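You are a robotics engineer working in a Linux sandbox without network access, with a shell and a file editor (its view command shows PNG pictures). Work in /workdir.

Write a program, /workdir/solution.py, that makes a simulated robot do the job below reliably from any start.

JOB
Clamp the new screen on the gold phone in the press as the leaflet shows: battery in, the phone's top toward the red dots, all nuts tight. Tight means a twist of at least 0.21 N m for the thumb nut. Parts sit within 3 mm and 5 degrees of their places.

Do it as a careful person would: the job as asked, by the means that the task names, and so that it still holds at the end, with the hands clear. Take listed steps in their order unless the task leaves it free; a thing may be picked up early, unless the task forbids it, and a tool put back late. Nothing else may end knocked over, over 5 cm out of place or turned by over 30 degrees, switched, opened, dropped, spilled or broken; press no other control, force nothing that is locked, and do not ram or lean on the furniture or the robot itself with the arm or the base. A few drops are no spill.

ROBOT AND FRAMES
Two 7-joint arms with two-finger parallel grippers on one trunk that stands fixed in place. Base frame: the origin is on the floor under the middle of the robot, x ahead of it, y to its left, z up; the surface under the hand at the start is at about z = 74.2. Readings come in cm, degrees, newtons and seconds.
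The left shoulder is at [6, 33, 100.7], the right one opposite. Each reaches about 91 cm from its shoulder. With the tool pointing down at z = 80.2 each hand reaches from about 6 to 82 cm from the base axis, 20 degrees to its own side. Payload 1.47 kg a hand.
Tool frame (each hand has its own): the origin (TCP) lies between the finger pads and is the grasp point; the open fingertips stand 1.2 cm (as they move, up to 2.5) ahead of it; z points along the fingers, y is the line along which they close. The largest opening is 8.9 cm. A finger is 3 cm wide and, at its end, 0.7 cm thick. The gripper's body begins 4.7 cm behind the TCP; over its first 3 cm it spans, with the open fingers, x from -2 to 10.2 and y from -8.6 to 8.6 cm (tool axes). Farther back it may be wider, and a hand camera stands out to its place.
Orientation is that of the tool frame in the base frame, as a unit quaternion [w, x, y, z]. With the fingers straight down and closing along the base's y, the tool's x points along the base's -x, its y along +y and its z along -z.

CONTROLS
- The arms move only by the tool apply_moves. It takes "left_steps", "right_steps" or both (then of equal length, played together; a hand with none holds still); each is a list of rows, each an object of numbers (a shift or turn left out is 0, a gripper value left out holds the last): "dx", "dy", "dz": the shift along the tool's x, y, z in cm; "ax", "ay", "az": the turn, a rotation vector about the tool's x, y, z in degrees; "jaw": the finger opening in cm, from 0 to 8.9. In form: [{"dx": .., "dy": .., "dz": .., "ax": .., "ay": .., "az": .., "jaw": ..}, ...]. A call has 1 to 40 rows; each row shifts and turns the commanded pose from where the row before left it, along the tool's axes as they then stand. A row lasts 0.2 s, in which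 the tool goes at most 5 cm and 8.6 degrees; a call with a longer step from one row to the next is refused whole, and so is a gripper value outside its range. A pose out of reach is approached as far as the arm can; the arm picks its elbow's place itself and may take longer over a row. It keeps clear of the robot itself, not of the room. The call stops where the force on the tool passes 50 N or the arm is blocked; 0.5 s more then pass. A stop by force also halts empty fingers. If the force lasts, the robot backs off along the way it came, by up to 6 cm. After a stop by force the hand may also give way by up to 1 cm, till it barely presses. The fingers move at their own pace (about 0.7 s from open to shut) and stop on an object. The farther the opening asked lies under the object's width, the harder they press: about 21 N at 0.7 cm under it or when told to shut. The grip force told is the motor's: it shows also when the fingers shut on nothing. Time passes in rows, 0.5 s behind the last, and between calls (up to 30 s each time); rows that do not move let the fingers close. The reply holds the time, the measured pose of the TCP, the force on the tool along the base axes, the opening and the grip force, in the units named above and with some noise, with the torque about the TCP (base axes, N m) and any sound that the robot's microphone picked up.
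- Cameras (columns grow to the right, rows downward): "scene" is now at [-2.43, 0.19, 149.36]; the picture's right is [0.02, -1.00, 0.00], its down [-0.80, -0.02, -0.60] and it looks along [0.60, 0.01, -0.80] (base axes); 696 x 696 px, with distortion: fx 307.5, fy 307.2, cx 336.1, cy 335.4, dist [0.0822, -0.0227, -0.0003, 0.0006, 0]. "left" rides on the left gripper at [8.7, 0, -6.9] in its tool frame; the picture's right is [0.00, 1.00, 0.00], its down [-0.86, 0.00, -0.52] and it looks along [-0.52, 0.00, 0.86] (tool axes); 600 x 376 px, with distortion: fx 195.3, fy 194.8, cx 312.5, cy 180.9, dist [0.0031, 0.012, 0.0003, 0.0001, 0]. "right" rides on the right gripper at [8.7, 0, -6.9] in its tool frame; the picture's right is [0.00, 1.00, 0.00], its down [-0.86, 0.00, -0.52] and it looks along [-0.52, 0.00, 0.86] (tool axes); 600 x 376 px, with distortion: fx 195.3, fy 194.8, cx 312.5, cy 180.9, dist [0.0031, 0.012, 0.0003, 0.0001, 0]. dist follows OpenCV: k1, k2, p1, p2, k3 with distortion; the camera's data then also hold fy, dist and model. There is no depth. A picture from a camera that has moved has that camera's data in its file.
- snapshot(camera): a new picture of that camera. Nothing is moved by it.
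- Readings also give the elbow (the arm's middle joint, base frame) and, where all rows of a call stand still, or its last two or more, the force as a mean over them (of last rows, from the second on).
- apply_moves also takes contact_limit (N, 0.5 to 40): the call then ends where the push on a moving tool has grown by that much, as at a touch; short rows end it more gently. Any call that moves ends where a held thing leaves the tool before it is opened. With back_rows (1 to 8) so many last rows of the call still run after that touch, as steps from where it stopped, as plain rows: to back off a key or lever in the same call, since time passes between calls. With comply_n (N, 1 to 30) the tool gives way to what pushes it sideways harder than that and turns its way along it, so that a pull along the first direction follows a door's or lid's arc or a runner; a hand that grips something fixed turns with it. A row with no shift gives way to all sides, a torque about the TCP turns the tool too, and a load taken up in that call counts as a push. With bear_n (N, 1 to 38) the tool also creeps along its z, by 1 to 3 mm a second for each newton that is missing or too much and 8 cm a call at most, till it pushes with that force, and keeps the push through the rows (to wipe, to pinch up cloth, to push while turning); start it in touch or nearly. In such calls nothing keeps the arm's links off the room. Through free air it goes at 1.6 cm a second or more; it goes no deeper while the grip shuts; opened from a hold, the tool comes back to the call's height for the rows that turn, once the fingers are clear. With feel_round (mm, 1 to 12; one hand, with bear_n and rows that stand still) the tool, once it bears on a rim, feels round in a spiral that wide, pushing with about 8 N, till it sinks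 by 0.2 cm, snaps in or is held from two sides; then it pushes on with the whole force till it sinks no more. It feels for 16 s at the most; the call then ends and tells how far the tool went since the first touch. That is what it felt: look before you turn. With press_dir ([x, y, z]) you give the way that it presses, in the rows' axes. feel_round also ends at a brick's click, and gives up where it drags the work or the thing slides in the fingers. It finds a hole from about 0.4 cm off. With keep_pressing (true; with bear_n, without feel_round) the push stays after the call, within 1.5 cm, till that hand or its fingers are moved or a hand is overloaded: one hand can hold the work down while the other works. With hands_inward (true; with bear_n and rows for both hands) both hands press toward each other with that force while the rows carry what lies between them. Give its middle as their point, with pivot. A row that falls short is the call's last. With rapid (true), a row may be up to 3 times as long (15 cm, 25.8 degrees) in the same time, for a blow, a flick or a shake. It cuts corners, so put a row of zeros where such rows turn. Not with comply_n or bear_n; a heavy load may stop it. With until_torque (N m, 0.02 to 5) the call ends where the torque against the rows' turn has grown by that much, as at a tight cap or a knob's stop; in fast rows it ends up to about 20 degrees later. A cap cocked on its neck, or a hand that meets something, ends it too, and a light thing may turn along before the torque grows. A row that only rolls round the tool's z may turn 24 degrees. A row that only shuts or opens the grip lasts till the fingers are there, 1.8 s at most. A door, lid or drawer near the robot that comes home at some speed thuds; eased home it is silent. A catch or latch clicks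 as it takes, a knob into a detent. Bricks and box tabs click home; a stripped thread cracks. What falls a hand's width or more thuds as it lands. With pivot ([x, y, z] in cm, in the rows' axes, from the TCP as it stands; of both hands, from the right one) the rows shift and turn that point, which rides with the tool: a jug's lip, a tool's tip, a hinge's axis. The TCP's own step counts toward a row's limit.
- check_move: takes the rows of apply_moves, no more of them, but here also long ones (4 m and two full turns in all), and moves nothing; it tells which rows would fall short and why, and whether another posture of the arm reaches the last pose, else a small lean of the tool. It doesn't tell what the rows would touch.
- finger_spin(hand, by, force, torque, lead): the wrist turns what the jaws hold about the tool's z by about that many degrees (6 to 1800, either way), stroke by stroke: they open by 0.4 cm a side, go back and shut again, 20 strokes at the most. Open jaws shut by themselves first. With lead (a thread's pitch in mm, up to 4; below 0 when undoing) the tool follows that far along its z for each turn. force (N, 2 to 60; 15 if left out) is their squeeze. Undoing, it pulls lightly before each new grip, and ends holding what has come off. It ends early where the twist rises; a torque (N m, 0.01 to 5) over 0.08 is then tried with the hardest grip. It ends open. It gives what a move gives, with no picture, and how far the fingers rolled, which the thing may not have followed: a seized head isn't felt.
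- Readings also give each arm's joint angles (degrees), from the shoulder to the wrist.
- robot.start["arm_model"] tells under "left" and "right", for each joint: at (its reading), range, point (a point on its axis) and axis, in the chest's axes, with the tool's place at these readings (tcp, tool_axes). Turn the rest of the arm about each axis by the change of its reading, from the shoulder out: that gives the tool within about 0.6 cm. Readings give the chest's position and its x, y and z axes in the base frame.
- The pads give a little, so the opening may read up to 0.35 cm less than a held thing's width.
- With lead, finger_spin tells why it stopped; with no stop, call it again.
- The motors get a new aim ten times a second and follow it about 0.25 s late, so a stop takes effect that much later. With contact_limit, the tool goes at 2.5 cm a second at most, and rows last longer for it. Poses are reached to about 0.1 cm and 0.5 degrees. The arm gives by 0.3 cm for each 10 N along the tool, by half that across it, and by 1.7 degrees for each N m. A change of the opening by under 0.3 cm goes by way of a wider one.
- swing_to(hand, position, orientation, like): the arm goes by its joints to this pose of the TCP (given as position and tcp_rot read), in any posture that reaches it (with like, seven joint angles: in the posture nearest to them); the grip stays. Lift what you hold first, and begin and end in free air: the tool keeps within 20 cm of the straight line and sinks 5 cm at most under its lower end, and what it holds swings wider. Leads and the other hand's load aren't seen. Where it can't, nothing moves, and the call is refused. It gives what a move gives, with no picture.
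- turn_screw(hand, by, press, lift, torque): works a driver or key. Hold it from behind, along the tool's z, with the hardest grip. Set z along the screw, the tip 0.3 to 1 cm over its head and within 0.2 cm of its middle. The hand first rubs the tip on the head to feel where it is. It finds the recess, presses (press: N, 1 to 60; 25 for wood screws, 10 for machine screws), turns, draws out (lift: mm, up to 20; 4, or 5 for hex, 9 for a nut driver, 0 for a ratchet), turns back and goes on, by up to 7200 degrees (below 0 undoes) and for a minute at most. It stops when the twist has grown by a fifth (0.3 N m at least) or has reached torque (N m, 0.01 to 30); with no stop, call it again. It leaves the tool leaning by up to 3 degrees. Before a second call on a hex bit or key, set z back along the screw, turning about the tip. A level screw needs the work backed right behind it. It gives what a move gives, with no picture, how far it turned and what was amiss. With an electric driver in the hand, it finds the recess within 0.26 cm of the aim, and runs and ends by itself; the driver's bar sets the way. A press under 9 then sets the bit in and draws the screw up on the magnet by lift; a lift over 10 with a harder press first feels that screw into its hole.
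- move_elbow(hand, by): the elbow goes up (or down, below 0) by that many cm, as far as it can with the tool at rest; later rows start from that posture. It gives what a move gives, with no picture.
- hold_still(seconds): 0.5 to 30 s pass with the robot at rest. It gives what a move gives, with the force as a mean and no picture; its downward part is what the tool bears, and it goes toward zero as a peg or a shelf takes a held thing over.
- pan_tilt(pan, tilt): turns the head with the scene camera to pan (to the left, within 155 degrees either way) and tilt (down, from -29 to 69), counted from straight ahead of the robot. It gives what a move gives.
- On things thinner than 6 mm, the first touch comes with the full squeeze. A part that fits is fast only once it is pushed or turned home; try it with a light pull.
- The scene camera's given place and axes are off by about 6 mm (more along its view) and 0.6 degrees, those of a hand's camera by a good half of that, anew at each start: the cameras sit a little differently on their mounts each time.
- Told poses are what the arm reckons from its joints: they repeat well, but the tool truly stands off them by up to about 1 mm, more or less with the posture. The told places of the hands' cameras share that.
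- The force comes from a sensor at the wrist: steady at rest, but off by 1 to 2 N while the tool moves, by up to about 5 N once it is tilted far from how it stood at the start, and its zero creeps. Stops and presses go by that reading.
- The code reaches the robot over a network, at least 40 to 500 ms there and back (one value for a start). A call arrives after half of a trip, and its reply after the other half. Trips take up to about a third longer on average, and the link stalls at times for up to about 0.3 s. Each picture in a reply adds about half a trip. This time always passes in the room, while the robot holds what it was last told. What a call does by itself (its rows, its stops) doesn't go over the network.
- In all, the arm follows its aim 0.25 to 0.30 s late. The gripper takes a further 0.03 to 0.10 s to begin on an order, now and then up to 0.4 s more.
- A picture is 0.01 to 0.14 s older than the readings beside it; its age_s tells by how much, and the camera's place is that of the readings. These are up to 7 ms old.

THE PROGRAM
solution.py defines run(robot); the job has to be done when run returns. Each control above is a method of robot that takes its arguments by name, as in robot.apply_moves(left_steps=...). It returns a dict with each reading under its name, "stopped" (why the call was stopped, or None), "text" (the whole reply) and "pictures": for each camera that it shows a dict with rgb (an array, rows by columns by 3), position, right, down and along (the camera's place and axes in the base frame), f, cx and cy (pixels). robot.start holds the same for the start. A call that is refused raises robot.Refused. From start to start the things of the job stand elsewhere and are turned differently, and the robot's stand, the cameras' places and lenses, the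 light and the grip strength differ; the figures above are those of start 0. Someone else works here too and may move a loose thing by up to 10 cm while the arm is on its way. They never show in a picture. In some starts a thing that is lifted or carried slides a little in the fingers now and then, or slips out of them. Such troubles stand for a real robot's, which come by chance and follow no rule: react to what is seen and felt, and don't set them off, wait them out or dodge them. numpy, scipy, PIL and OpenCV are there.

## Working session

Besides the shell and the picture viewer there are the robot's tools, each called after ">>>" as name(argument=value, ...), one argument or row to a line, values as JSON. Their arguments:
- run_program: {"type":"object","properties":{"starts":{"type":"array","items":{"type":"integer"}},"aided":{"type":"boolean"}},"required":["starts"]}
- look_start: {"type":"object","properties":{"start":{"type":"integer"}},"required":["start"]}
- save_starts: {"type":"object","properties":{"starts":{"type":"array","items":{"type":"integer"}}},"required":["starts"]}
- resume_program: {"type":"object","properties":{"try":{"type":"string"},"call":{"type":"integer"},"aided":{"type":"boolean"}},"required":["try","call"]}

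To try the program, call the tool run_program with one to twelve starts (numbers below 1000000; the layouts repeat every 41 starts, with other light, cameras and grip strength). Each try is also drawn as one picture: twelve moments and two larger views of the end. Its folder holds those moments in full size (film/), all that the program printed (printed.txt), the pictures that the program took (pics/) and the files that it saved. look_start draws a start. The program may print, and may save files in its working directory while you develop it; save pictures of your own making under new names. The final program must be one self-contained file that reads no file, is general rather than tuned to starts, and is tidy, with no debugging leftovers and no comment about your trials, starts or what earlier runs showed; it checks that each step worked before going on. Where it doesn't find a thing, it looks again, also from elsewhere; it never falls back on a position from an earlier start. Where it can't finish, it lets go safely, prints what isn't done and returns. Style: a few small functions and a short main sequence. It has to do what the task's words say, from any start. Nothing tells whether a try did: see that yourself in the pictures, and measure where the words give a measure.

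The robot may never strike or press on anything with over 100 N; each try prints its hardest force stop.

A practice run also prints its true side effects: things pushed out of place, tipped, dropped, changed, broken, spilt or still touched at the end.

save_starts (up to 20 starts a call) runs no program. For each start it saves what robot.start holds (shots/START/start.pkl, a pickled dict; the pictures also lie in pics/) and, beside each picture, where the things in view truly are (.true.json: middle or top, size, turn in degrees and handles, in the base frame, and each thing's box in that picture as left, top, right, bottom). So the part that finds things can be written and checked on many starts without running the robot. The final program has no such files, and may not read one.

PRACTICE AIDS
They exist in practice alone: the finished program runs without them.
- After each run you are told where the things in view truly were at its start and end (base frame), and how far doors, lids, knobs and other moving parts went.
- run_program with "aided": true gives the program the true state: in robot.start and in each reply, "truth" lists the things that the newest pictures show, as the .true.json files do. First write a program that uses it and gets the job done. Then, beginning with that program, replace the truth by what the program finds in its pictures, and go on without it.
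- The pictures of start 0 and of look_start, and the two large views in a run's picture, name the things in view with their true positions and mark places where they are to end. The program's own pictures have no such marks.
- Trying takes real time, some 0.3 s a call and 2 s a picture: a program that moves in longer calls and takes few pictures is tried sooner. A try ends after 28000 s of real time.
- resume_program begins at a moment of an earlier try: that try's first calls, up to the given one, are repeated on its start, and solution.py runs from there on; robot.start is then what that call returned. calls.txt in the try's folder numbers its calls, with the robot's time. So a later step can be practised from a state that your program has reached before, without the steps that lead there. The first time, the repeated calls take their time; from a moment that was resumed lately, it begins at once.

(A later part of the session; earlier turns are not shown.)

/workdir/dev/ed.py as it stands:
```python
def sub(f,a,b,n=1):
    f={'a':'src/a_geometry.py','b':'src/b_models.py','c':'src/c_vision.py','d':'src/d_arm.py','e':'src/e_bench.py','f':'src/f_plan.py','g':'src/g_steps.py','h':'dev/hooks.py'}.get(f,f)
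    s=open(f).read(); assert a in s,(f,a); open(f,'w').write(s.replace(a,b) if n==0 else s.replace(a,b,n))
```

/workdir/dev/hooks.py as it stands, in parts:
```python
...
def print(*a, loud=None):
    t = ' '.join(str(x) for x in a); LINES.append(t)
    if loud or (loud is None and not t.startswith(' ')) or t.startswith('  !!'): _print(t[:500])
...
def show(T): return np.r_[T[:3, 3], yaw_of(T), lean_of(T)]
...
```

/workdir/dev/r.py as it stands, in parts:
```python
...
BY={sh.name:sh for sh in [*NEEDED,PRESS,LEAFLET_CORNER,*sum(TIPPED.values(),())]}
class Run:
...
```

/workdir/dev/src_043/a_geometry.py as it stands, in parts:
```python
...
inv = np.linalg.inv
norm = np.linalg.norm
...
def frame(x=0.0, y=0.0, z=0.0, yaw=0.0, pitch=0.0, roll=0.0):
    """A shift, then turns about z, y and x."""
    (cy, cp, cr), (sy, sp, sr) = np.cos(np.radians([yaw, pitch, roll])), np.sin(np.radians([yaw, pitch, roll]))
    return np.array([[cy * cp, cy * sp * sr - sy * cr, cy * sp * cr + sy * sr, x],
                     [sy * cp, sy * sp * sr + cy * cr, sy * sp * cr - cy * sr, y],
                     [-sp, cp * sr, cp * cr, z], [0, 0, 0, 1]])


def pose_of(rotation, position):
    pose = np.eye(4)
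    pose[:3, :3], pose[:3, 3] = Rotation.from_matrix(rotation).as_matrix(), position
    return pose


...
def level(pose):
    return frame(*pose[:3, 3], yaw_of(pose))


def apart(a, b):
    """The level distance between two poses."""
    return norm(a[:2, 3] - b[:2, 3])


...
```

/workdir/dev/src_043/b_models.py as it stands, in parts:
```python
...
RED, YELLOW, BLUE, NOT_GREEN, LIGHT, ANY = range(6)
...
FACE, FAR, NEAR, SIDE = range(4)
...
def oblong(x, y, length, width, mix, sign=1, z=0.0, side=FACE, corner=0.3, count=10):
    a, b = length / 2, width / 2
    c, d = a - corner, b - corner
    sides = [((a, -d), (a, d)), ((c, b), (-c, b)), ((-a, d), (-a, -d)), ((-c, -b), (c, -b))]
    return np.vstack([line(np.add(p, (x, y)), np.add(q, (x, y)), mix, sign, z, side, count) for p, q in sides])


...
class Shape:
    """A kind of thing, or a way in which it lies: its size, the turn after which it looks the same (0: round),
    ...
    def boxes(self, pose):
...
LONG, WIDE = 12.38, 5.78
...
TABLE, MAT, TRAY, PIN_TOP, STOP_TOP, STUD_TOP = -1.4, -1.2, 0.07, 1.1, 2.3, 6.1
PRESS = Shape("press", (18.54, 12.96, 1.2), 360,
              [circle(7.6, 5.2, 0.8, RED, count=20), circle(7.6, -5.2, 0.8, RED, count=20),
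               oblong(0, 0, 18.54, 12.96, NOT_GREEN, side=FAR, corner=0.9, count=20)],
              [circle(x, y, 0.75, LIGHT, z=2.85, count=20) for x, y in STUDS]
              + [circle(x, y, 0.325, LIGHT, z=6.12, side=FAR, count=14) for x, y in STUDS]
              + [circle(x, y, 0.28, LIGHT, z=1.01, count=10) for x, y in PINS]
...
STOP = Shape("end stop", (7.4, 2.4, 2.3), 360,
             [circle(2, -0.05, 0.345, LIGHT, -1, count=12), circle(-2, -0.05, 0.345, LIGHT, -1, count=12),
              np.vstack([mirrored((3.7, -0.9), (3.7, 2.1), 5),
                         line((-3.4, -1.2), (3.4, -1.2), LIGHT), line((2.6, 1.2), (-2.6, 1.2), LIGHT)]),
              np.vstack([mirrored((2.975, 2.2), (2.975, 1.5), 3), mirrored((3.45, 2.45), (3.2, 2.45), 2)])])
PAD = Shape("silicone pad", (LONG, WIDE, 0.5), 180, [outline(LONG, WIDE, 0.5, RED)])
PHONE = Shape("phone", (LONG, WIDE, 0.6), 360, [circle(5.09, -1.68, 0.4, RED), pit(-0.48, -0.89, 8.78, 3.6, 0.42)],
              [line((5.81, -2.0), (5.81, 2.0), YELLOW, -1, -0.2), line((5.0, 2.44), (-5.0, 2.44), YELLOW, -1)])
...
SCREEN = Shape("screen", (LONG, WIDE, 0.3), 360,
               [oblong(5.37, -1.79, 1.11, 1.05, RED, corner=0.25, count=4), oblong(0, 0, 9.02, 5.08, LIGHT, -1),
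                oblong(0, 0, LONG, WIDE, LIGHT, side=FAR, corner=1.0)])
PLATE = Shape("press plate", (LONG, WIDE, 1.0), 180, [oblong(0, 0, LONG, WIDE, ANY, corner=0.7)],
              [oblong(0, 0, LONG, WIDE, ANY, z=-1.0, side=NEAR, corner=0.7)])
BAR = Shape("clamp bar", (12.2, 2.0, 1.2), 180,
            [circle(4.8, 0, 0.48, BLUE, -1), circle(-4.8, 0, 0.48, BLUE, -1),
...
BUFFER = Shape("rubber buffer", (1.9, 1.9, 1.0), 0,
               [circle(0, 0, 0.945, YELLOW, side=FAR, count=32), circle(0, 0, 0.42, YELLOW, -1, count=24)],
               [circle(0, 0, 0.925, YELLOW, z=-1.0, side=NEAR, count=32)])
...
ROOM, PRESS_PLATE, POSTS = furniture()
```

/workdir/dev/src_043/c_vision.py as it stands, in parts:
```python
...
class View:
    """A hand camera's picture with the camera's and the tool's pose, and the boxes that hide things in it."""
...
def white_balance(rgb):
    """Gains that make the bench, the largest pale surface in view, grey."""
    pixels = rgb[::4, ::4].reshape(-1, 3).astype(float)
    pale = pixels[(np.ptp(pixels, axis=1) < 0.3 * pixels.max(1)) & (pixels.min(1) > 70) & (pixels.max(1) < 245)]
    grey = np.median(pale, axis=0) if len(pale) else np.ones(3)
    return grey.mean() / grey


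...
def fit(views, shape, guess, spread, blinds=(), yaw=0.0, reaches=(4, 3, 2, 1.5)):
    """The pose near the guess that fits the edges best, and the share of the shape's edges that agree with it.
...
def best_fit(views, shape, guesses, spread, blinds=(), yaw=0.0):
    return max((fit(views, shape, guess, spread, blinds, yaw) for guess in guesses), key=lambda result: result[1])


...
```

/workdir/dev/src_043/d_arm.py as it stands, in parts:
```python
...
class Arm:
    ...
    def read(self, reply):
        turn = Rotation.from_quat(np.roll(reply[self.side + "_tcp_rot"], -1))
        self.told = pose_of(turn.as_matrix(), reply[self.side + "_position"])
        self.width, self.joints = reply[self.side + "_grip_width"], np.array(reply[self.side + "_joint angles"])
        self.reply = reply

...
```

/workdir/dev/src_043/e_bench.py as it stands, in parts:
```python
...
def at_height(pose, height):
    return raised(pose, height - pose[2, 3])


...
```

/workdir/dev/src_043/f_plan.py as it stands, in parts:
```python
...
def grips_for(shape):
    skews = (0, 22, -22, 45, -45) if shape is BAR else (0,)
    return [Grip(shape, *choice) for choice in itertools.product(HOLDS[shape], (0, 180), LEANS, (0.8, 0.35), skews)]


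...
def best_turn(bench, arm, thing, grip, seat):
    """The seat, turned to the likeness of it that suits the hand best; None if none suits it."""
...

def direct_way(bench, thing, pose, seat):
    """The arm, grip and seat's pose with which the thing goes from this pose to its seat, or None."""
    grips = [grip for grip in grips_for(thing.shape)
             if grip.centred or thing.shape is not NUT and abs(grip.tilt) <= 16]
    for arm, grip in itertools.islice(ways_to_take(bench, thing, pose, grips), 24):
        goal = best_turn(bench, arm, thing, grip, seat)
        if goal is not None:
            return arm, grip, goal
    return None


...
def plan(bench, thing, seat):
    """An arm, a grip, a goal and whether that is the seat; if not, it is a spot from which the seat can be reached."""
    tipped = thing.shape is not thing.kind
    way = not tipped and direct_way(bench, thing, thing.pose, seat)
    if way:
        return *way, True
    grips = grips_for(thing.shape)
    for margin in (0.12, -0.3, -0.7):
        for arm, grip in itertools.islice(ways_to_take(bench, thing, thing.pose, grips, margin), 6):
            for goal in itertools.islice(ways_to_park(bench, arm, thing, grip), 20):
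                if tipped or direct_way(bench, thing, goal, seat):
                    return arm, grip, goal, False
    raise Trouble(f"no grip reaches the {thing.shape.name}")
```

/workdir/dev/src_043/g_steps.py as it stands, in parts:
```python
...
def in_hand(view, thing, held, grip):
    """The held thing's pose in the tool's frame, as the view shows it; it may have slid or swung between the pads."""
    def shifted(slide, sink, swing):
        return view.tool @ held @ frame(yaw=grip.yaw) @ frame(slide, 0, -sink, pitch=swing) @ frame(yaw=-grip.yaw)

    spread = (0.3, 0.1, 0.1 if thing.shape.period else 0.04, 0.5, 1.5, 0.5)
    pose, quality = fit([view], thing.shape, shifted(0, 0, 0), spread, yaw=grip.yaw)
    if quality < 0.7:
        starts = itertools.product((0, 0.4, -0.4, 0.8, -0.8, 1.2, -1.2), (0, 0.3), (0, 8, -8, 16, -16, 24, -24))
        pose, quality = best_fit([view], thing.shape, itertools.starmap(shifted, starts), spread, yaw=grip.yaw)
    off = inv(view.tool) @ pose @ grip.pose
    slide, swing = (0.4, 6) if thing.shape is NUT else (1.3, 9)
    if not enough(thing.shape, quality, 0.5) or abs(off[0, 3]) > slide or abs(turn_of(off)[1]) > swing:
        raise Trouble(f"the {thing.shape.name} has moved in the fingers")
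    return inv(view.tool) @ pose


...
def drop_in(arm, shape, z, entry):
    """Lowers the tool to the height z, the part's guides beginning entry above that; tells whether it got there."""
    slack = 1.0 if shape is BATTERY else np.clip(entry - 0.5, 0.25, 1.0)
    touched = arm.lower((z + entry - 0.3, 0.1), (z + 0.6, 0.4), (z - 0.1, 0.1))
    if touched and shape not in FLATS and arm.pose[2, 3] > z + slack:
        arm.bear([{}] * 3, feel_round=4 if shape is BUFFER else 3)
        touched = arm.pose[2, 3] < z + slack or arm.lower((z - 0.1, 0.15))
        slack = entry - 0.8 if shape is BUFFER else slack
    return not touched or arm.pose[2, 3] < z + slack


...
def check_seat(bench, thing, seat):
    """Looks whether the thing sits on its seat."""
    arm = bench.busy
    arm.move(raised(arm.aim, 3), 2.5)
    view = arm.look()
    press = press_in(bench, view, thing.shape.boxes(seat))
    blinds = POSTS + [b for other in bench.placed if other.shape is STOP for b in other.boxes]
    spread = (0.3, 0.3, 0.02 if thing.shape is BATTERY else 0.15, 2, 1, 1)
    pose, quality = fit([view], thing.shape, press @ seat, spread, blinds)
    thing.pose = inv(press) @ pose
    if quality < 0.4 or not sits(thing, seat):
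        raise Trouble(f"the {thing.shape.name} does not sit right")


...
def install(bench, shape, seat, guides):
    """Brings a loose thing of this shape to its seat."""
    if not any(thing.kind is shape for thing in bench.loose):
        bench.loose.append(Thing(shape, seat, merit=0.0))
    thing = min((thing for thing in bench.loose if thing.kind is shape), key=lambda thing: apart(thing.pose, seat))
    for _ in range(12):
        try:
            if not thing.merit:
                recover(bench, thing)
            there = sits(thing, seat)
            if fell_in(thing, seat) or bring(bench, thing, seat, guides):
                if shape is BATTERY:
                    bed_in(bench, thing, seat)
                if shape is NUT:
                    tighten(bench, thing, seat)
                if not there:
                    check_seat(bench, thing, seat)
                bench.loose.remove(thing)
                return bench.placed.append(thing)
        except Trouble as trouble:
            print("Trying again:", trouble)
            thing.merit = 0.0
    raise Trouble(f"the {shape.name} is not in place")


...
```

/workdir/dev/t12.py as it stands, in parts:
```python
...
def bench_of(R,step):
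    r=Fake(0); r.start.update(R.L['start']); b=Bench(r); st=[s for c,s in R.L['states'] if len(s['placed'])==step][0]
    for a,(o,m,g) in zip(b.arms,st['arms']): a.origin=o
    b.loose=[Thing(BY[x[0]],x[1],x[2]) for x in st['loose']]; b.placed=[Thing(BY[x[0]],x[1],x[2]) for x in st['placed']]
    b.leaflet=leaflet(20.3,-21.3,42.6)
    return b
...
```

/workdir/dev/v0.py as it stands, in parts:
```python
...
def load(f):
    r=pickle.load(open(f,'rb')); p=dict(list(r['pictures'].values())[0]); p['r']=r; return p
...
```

View /workdir/ov.png

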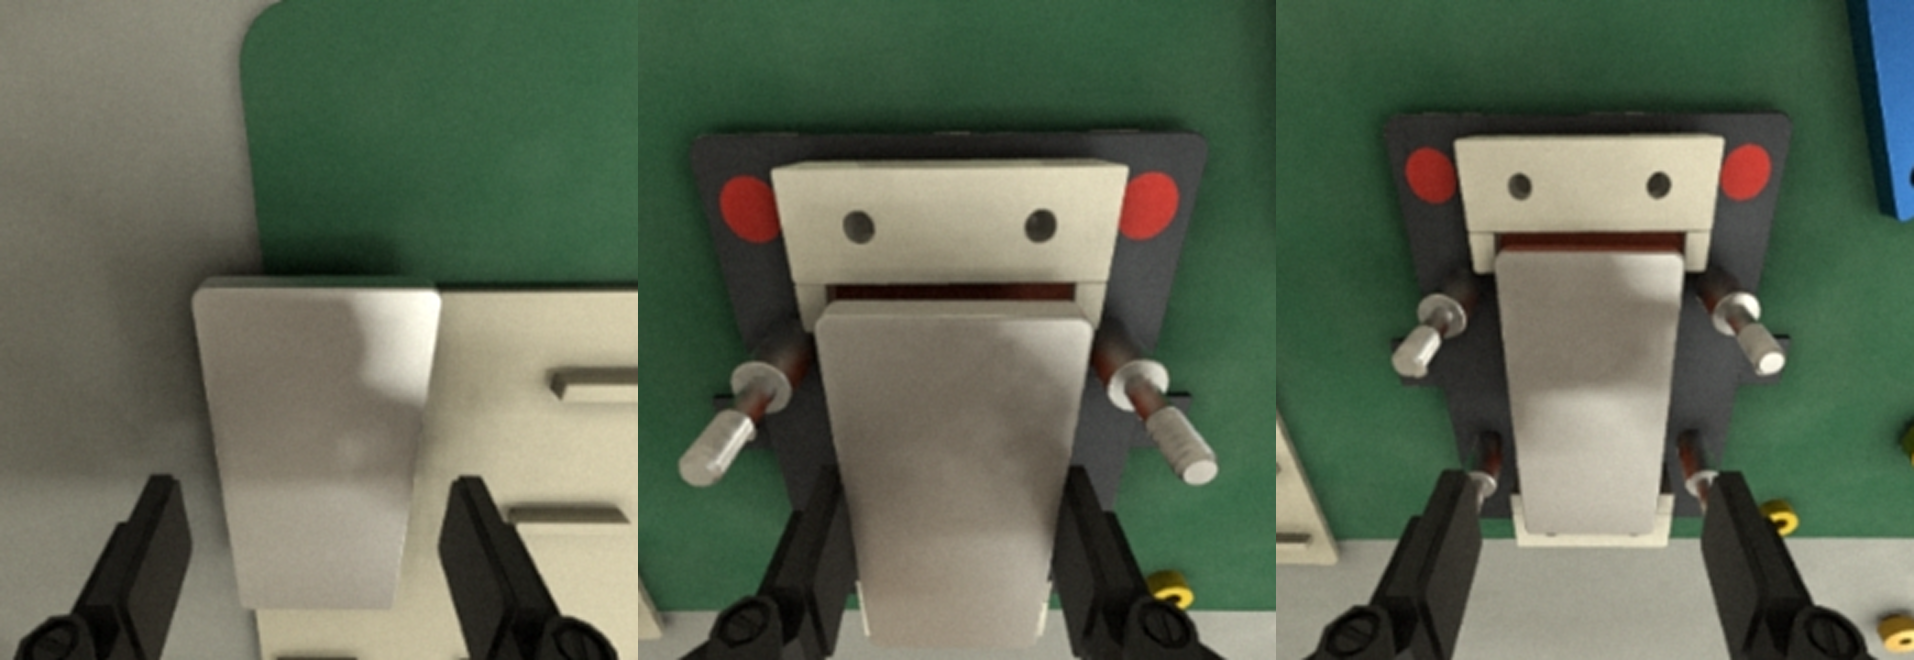

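```bash
cd /workdir && cat > /tmp/e.py <<'E'
exec(open('dev/ed.py').read())
sub('b','''BAR = Shape(''','''PLATE_OVER_PAD = Shape("press plate over the red pad", PLATE.size, 180,
                       [oblong(0, 0, LONG, WIDE, ANY, side=FAR, corner=0.7),
                        oblong(0, 0, LONG, WIDE, RED, -1, -1.0, NEAR, 0.7)])
BAR = Shape(''')
E
python /tmp/e.py; python dev/build.py; cat > dev/t20.py <<'E'
"""plate in hand, flats on their seats"""
exec(open('dev/r.py').read().split("if __name__")[0])
import json
def seats(shape,seat):
    rise=STOP_TOP+shape.height-seat[2,3]
    return [seat]+[frame(x,0,rise/2)@seat@frame(pitch=-np.sign(x*seat[0,0])*np.degrees(rise/LONG)) for x in (0.4,-0.4,0.8,-0.8)]
def hand(v,g,tag):
    sp=(0.3,0.1,0.1,0.5,1.5,0.5); out=[]
    for sh in (PLATE,PLATE_OVER_PAD):
        out.append([(round(float(p[0,3]-g[0,3]),2),round(float(q),2)) for p,q in (fit([v],sh,frame(dx)@g,sp) for dx in (0,0.15,-0.15))])
    print(tag,'hand',*out,flush=True)
def chk(v,sh,g,bl,tag):
    rs=[fit([v],sh,s,(0.3,0.3,0.15,2,1,1),bl) for s in seats(sh,g)]
    b=max(rs[1:],key=lambda r:r[1])
    if sh is PLATE or b[1]>rs[0][1]-0.03 and norm((b[0]-g)[:3,3])>0.25: print(tag,'seat',sh.name,*[(round(float(p[0,3]-g[0,3]),2),round(float(p[2,3]-g[2,3]),2),round(float(q),2)) for p,q in (rs[0],b)],flush=True)
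if sys.argv[1]=='20':
    def view(n):
        j=json.load(open(f'runs/043_start20/pics/{n}_left.json')); j['rgb']=cv2.imread(f'runs/043_start20/pics/{n}_left.png')[...,::-1].copy()
        cam=inv(frame(58.03,4.5,75.4))@pose_of(np.column_stack([j[a] for a in ('right','down','along')]),j['position'])
        v=View(j,cam,np.eye(4),[],white_balance(j['rgb']))
        p,q=best_fit([v],PRESS,[frame(x,y) for x in (-.3,0,.3) for y in (-.3,0,.3)],(.5,.5,.5,1,1,1),POSTS+PLATE.boxes(frame(z=3.5))); v.camera=inv(p)@cam; print('press',show(p),q); return v
    stops=[b for s in (1,-1) for b in STOP.boxes(frame(7.45*s,0,STOP_TOP,90*s))]
    v=view(359); 
    for x in (0,-.2): hand(v,frame(x,0,4.1),f'20 {x}')
    chk(view(367),PLATE,frame(z=2.9),POSTS+stops,'20')
else:
  for d in sorted(glob.glob(f'runs/{sys.argv[1]}_*')):
    R=Run(d[5:8]+'_'+d.split('start')[1]); first=True
    for f in R.fits:
        if f['shape']=='press plate' and f['who']=='in_hand' and first: hand(R.view(f['views'][0]),f['guess'],d[5:]); first=False
        if f['who']=='check_seat' and BY[f['shape']] in (PAD,PHONE,SCREEN,PLATE): chk(R.view(f['views'][0]),BY[f['shape']],f['guess'],list(f['blinds']),d[5:])
E
(python dev/t20.py 038 > /tmp/a.txt 2>&1 &); python dev/t20.py 20; python dev/t20.py 041 > /tmp/b.txt; sleep 2; cat /tmp/a.txt /tmp/b.txt | sed 's/_start/_/' | sort -k2,2 -s
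```

```text
1541 lines
press [-0.46 -0.06 -0.07 -0.19  0.38] 0.5280898876404494
20 0 hand [(-0.04, 0.66), (-0.04, 0.66), (-0.04, 0.66)] [(-0.03, 0.68), (-0.03, 0.7), (-0.03, 0.7)]
20 -0.2 hand [(0.16, 0.66), (0.16, 0.66), (-0.26, 0.58)] [(0.17, 0.7), (0.17, 0.7), (0.17, 0.7)]
press [-0.55 -0.06 -0.26 -0.11  0.32] 0.7241379310344828
20 seat press plate (0.27, 0.14, 0.75) (-0.34, 0.21, 0.8)
038_42 hand [(-0.07, 0.82), (0.22, 0.66), (-0.07, 0.82)] [(-0.05, 0.88), (-0.05, 0.88), (-0.05, 0.9)]
038_43 hand [(-0.03, 0.8), (0.23, 0.68), (-0.03, 0.8)] [(-0.01, 0.88), (-0.01, 0.9), (-0.01, 0.9)]
038_44 hand [(-0.0, 0.82), (0.28, 0.68), (-0.0, 0.82)] [(0.03, 0.9), (0.03, 0.88), (0.03, 0.88)]
038_46 hand [(-0.04, 0.72), (0.28, 0.76), (-0.04, 0.7)] [(-0.01, 0.72), (-0.01, 0.72), (-0.01, 0.72)]
038_48 hand [(0.0, 0.86), (0.21, 0.66), (0.0, 0.86)] [(0.03, 0.9), (0.03, 0.9), (0.03, 0.9)]
038_50 hand [(0.01, 0.88), (0.01, 0.88), (-0.24, 0.76)] [(0.01, 0.75), (0.01, 0.75), (0.01, 0.72)]
038_51 hand [(-0.01, 0.73), (0.26, 0.7), (-0.01, 0.73)] [(0.01, 0.68), (0.01, 0.68), (0.01, 0.7)]
038_52 hand [(-0.0, 0.82), (0.28, 0.62), (-0.0, 0.82)] [(0.02, 0.85), (0.02, 0.85), (0.02, 0.85)]
038_54 hand [(-0.05, 0.8), (0.18, 0.68), (-0.05, 0.8)] [(-0.04, 0.85), (-0.04, 0.85), (-0.04, 0.85)]
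038_55 hand [(0.19, 0.57), (0.16, 0.79), (-0.08, 0.5)] [(0.09, 0.38), (0.14, 0.57), (-0.31, 0.39)]
038_58 hand [(-0.03, 0.78), (0.22, 0.62), (-0.03, 0.78)] [(-0.01, 0.66), (-0.01, 0.66), (-0.01, 0.66)]
038_60 hand [(0.01, 0.76), (0.01, 0.76), (0.01, 0.76)] [(0.03, 0.88), (0.03, 0.88), (0.03, 0.88)]
041_100 hand [(0.0, 0.82), (0.0, 0.8), (0.0, 0.82)] [(0.02, 0.85), (0.02, 0.88), (0.02, 0.88)]
041_101 hand [(-0.0, 0.82), (0.29, 0.86), (-0.0, 0.82)] [(0.01, 0.75), (0.01, 0.75), (0.01, 0.75)]
041_43 hand [(-0.08, 0.78), (0.17, 0.66), (-0.08, 0.78)] [(-0.07, 0.85), (0.18, 0.6), (-0.07, 0.85)]
041_82 hand [(-0.02, 0.64), (0.29, 0.72), (-0.0, 0.58)] [(0.01, 0.64), (0.0, 0.6), (0.01, 0.64)]
041_85 hand [(-0.05, 0.69), (0.26, 0.62), (-0.05, 0.69)] [(-0.03, 0.71), (-0.03, 0.71), (-0.03, 0.71)]
041_87 hand [(0.04, 0.77), (0.04, 0.77), (0.04, 0.77)] [(0.07, 0.92), (0.07, 0.92), (0.07, 0.92)]
041_88 hand [(-0.07, 0.73), (0.19, 0.6), (-0.07, 0.73)] [(-0.04, 0.66), (-0.04, 0.66), (-0.04, 0.66)]
041_90 hand [(0.05, 0.88), (0.29, 0.86), (-0.1, 0.68)] [(0.06, 0.9), (0.06, 0.9), (-0.12, 0.7)]
041_94 hand [(-0.01, 0.85), (0.23, 0.91), (-0.01, 0.85)] [(0.01, 0.79), (0.01, 0.79), (0.01, 0.79)]
041_95 hand [(0.0, 0.86), (0.25, 0.62), (0.0, 0.86)] [(0.02, 0.93), (0.02, 0.93), (0.02, 0.93)]
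041_97 hand [(-0.02, 0.8), (0.25, 0.62), (-0.02, 0.78)] [(-0.01, 0.9), (-0.01, 0.9), (-0.01, 0.9)]
041_98 hand [(-0.02, 0.8), (0.3, 0.73), (-0.02, 0.8)] [(0.01, 0.9), (0.01, 0.9), (0.01, 0.93)]
038_42 seat press plate (0.09, -0.01, 0.9) (0.08, 0.03, 0.85)
038_43 seat press plate (0.02, 0.02, 0.9) (0.2, 0.06, 0.95)
038_44 seat press plate (0.01, -0.01, 1.0) (0.23, 0.07, 0.97)
038_46 seat press plate (0.03, -0.02, 0.93) (0.05, 0.03, 0.93)
038_48 seat press plate (0.07, -0.07, 0.93) (0.22, 0.01, 0.97)
038_50 seat press plate (0.19, 0.0, 0.97) (0.2, 0.05, 1.0)
038_51 seat press plate (0.03, 0.03, 0.85) (0.25, 0.11, 0.88)
038_52 seat press plate (0.02, -0.02, 0.93) (0.22, 0.07, 0.95)
038_54 seat press plate (0.09, -0.05, 0.95) (0.1, -0.01, 0.95)
038_55 seat press plate (-0.03, -0.02, 0.8) (0.01, 0.08, 0.9)
038_58 seat press plate (0.07, -0.02, 0.97) (0.08, 0.03, 0.95)
038_60 seat press plate (0.03, -0.05, 0.95) (0.22, 0.01, 0.82)
041_100 seat press plate (0.08, -0.06, 1.0) (0.09, -0.01, 0.97)
041_101 seat press plate (0.03, -0.02, 0.95) (0.24, 0.07, 0.97)
041_43 seat press plate (0.07, -0.02, 1.0) (0.09, 0.02, 0.97)
041_82 seat press plate (0.17, 0.02, 0.93) (0.19, 0.08, 0.9)
041_85 seat press plate (0.07, 0.01, 0.97) (0.09, 0.05, 0.88)
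041_87 seat press plate (0.01, 0.0, 0.93) (0.23, 0.09, 0.93)
041_88 seat press plate (-0.01, 0.03, 0.72) (0.2, 0.09, 0.9)
041_90 seat press plate (0.19, 0.02, 0.95) (0.2, 0.05, 0.95)
041_94 seat press plate (0.07, -0.06, 0.97) (0.09, -0.0, 0.97)
041_95 seat press plate (0.02, -0.01, 0.93) (0.19, 0.07, 0.95)
041_97 seat press plate (-0.03, -0.03, 0.93) (0.24, 0.08, 0.95)
041_98 seat press plate (0.04, 0.0, 0.95) (0.27, 0.1, 0.95)
```

```bash
cd /workdir && python - <<'E'
exec(open('dev/r.py').read().split("if __name__")[0])
import collections
res=collections.defaultdict(list)
for d in sorted(glob.glob('runs/041_*')+glob.glob('runs/038_*')):
    L=pickle.load(open(d+'/log.pkl','rb')); F=L['fits']
    for i,f in enumerate(F):
        if f['who']=='check_seat' and f['shape'] in ('press plate','silicone pad','screen','phone'):
            h=[g for g in F[:i] if g['who']=='in_hand'][-1]; pr=[g for g in F[:i] if g['who']=='press_in' and g['views']==h['views']][-1]
            if h['shape']!=f['shape']: continue
            n=h['views'][0]; goal=pr['pose'][2,3]+round(f['guess'][2,3],1)+L['views'][n]['tool'][2,3]-h['pose'][2,3]
            c=[c for c in L['calls'] if n<c[0]<f['views'][0] and 'drop_in' in c[1]][-1]
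            res[f['shape'],round(f['guess'][2,3],1)].append(round(float(c[3][2,3]-goal),2))
for k,v in res.items(): print(k,sorted(v))
E
```

```text
('silicone pad', np.float64(0.5)) [0.07, 0.15, 0.16, 0.17, 0.18, 0.21, 0.21, 0.22, 0.23, 0.23, 0.25, 0.26, 0.26, 0.27, 0.27, 0.28, 0.28, 0.29, 0.3, 0.3, 0.31, 0.34, 0.42]
('phone', np.float64(1.1)) [-0.1, -0.03, -0.02, -0.01, -0.0, 0.01, 0.01, 0.01, 0.01, 0.01, 0.02, 0.02, 0.02, 0.03, 0.03, 0.04, 0.04, 0.04, 0.05, 0.05, 0.08, 0.09, 0.09, 0.12]
('screen', np.float64(1.4)) [0.1, 0.11, 0.15, 0.19, 0.19, 0.19, 0.21, 0.24, 0.24, 0.26, 0.26, 0.27, 0.27, 0.27, 0.27, 0.27, 0.28, 0.31, 0.32, 0.32, 0.34, 0.36, 0.42, 0.52]
('silicone pad', np.float64(1.9)) [0.02, 0.06, 0.08, 0.08, 0.09, 0.11, 0.11, 0.11, 0.12, 0.12, 0.13, 0.13, 0.15, 0.15, 0.19, 0.19, 0.21, 0.21, 0.22, 0.22, 0.23, 0.24, 0.25, 0.28]
('press plate', np.float64(2.9)) [-0.11, -0.07, -0.05, -0.05, -0.04, -0.04, -0.04, -0.03, -0.02, -0.02, -0.02, -0.02, -0.02, -0.01, -0.01, -0.0, 0.0, 0.03, 0.03, 0.03, 0.03, 0.07, 0.11, 0.19]
('silicone pad', np.float64(0.6)) [0.17]
```

```bash
cd /workdir && cat > /tmp/e.py <<'E'
exec(open('dev/ed.py').read())
sub('g','''    spread = (0.3, 0.1, 0.1 if thing.shape.period else 0.04, 0.5, 1.5, 0.5)
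    pose, quality = fit([view], thing.shape, shifted(0, 0, 0), spread, yaw=grip.yaw)
''','''    shape = PLATE_OVER_PAD if thing.shape is PLATE else thing.shape
    spread = (0.3, 0.1, 0.1 if shape.period else 0.04, 0.5, 1.5, 0.5)
    pose, quality = fit([view], shape, shifted(0, 0, 0), spread, yaw=grip.yaw)
''')
sub('g','''best_fit([view], thing.shape, itertools.starmap(shifted, starts)''','''best_fit([view], shape, itertools.starmap(shifted, starts)''')
sub('g','np.clip(entry - 0.5, 0.25, 1.0)','np.clip(entry - 0.5, 0.15, 1.0)')
sub('g','''    """Looks whether the thing sits on its seat."""''','''    """Looks whether the thing sits on its seat; the press plate might instead rest with its far end on a stop."""''')
sub('g','''    pose, quality = fit([view], thing.shape, press @ seat, spread, blinds)
''','''    away = -np.sign(view.camera[0, 3])
    perches = [frame(away * x, 0, 0.2, pitch=-2 * away) for x in (0.4, 0.8) if thing.shape is PLATE]
    guesses = [press @ seat @ perch for perch in (np.eye(4), *perches)]
    pose, quality = best_fit([view], thing.shape, guesses, spread, blinds)
''')
sub('g','''                bench.loose.remove(thing)
''','''                thing.pose = at_height(level(thing.pose), seat[2, 3])
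                bench.loose.remove(thing)
''')
sub('f','''def direct_way(bench, thing, pose, seat):
    """The arm, grip and seat's pose with which the thing goes from this pose to its seat, or None."""''','''def direct_way(bench, thing, pose, seat_for):
    """The arm, grip and seat's pose with which the thing goes from this pose to its seat, or None."""''')
sub('f','''        goal = best_turn(bench, arm, thing, grip, seat)
        if goal is not None:
            return arm, grip, goal
''','''        if seat_for(arm, grip) is not None:
            return arm, grip, seat_for(arm, grip)
''')
sub('f','''    tipped = thing.shape is not thing.kind
    way = not tipped and direct_way(bench, thing, thing.pose, seat)
''','''    seat_for = functools.cache(lambda arm, grip: best_turn(bench, arm, thing, grip, seat))
    tipped = thing.shape is not thing.kind
    way = not tipped and direct_way(bench, thing, thing.pose, seat_for)
''')
sub('f','direct_way(bench, thing, goal, seat):','direct_way(bench, thing, goal, seat_for):')
E
python /tmp/e.py; python dev/build.py; awk 'length>120{print FILENAME":"FNR": "length}' src/*.py; cat > /tmp/t.py <<'E'
exec(open('dev/t12.py').read().split("if __name__=='__main__':\n    R=Run(sys.argv[1]); b=bench_of")[0])
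R=Run('41_95'); b=bench_of(R,10); seat=frame(3.8,4.8,5.1); th=min((t for t in b.loose if t.kind is BUFFER),key=lambda t:apart(t.pose,seat))
bars=[t for t in b.placed if t.kind is BAR]; P=[level(t.pose) for t in bars]
g=[g for g in grips_for(BUFFER) if g.centred][0]
for z,lean in ((4.1,0),(4.15,0),(4.19,0),(4.12,1),(4.12,-1)):
    for t,p in zip(bars,P): t.pose=at_height(p,z)@frame(pitch=lean)
    print(z,lean,[best_turn(b,a,th,g,seat) is not None for a in b.arms])
for t,p in zip(bars,P): t.pose=at_height(p,4.1)
t0=time.time(); r=plan(b,th,seat); print(r[0].side,r[3],round(time.time()-t0,1))
# seat check with the far starts only, on the logged plates
for d in sorted(glob.glob('runs/041_*')+glob.glob('runs/038_*')):
    R=Run(d[5:8]+'_'+d.split('start')[1])
    for f in R.fits:
        if f['who']=='check_seat' and f['shape']=='press plate':
            v=R.view(f['views'][0]); away=-np.sign(v.camera[0,3])
            p,q=best_fit([v],PLATE,[f['guess']@x for x in (np.eye(4),*[frame(away*x,0,.2,pitch=-2*away) for x in (.4,.8)])],(.3,.3,.15,2,1,1),list(f['blinds']))
            print(round(norm((p-f['guess'])[:3,3]),2),end=' ')
E
python /tmp/t.py
```

```text
1546 lines
4.1 0 [True, True]
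4.15 0 [True, True]
4.19 0 [False, False]
4.12 1 [True, True]
4.12 -1 [False, False]
right True 0.2
0.09 0.06 0.03 0.04 0.11 0.19 0.05 0.04 0.13 0.06 0.08 0.06 0.1 0.04 0.1 0.17 0.07 0.05 0.05 0.2 0.1 0.02 0.04 0.05 
```

```bash
cd /workdir && ls runs | tail -15 && wc -l src/*.py solution.py && head -c 600 solution.py
```

```text
041_start97
041_start98
042_start100
043_start20
043_start21
043_start22
043_start23
043_start24
043_start25
043_start26
043_start27
043_start28
043_start29
043_start30
043_start31
   114 src/a_geometry.py
   173 src/b_models.py
   151 src/c_vision.py
   231 src/d_arm.py
   272 src/e_bench.py
   149 src/f_plan.py
   328 src/g_steps.py
  1546 solution.py
  2964 total
"""Clamp a new screen on the gold phone in the screen press, step by step as the leaflet shows.

Lengths are in cm and angles in degrees. A pose is a 4 x 4 matrix. A part's frame lies in the middle of its top face,
x along its length. The press's frame lies in the middle of its plate's top, x toward the red dots.
"""
import contextlib
import functools
import itertools
import re

import cv2
import numpy as np
from scipy.optimize import least_squares
from scipy.spatial.transform import Rotation

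inv = np.linalg.inv
norm = np.linalg.norm


# -------------------------------------------------------
```

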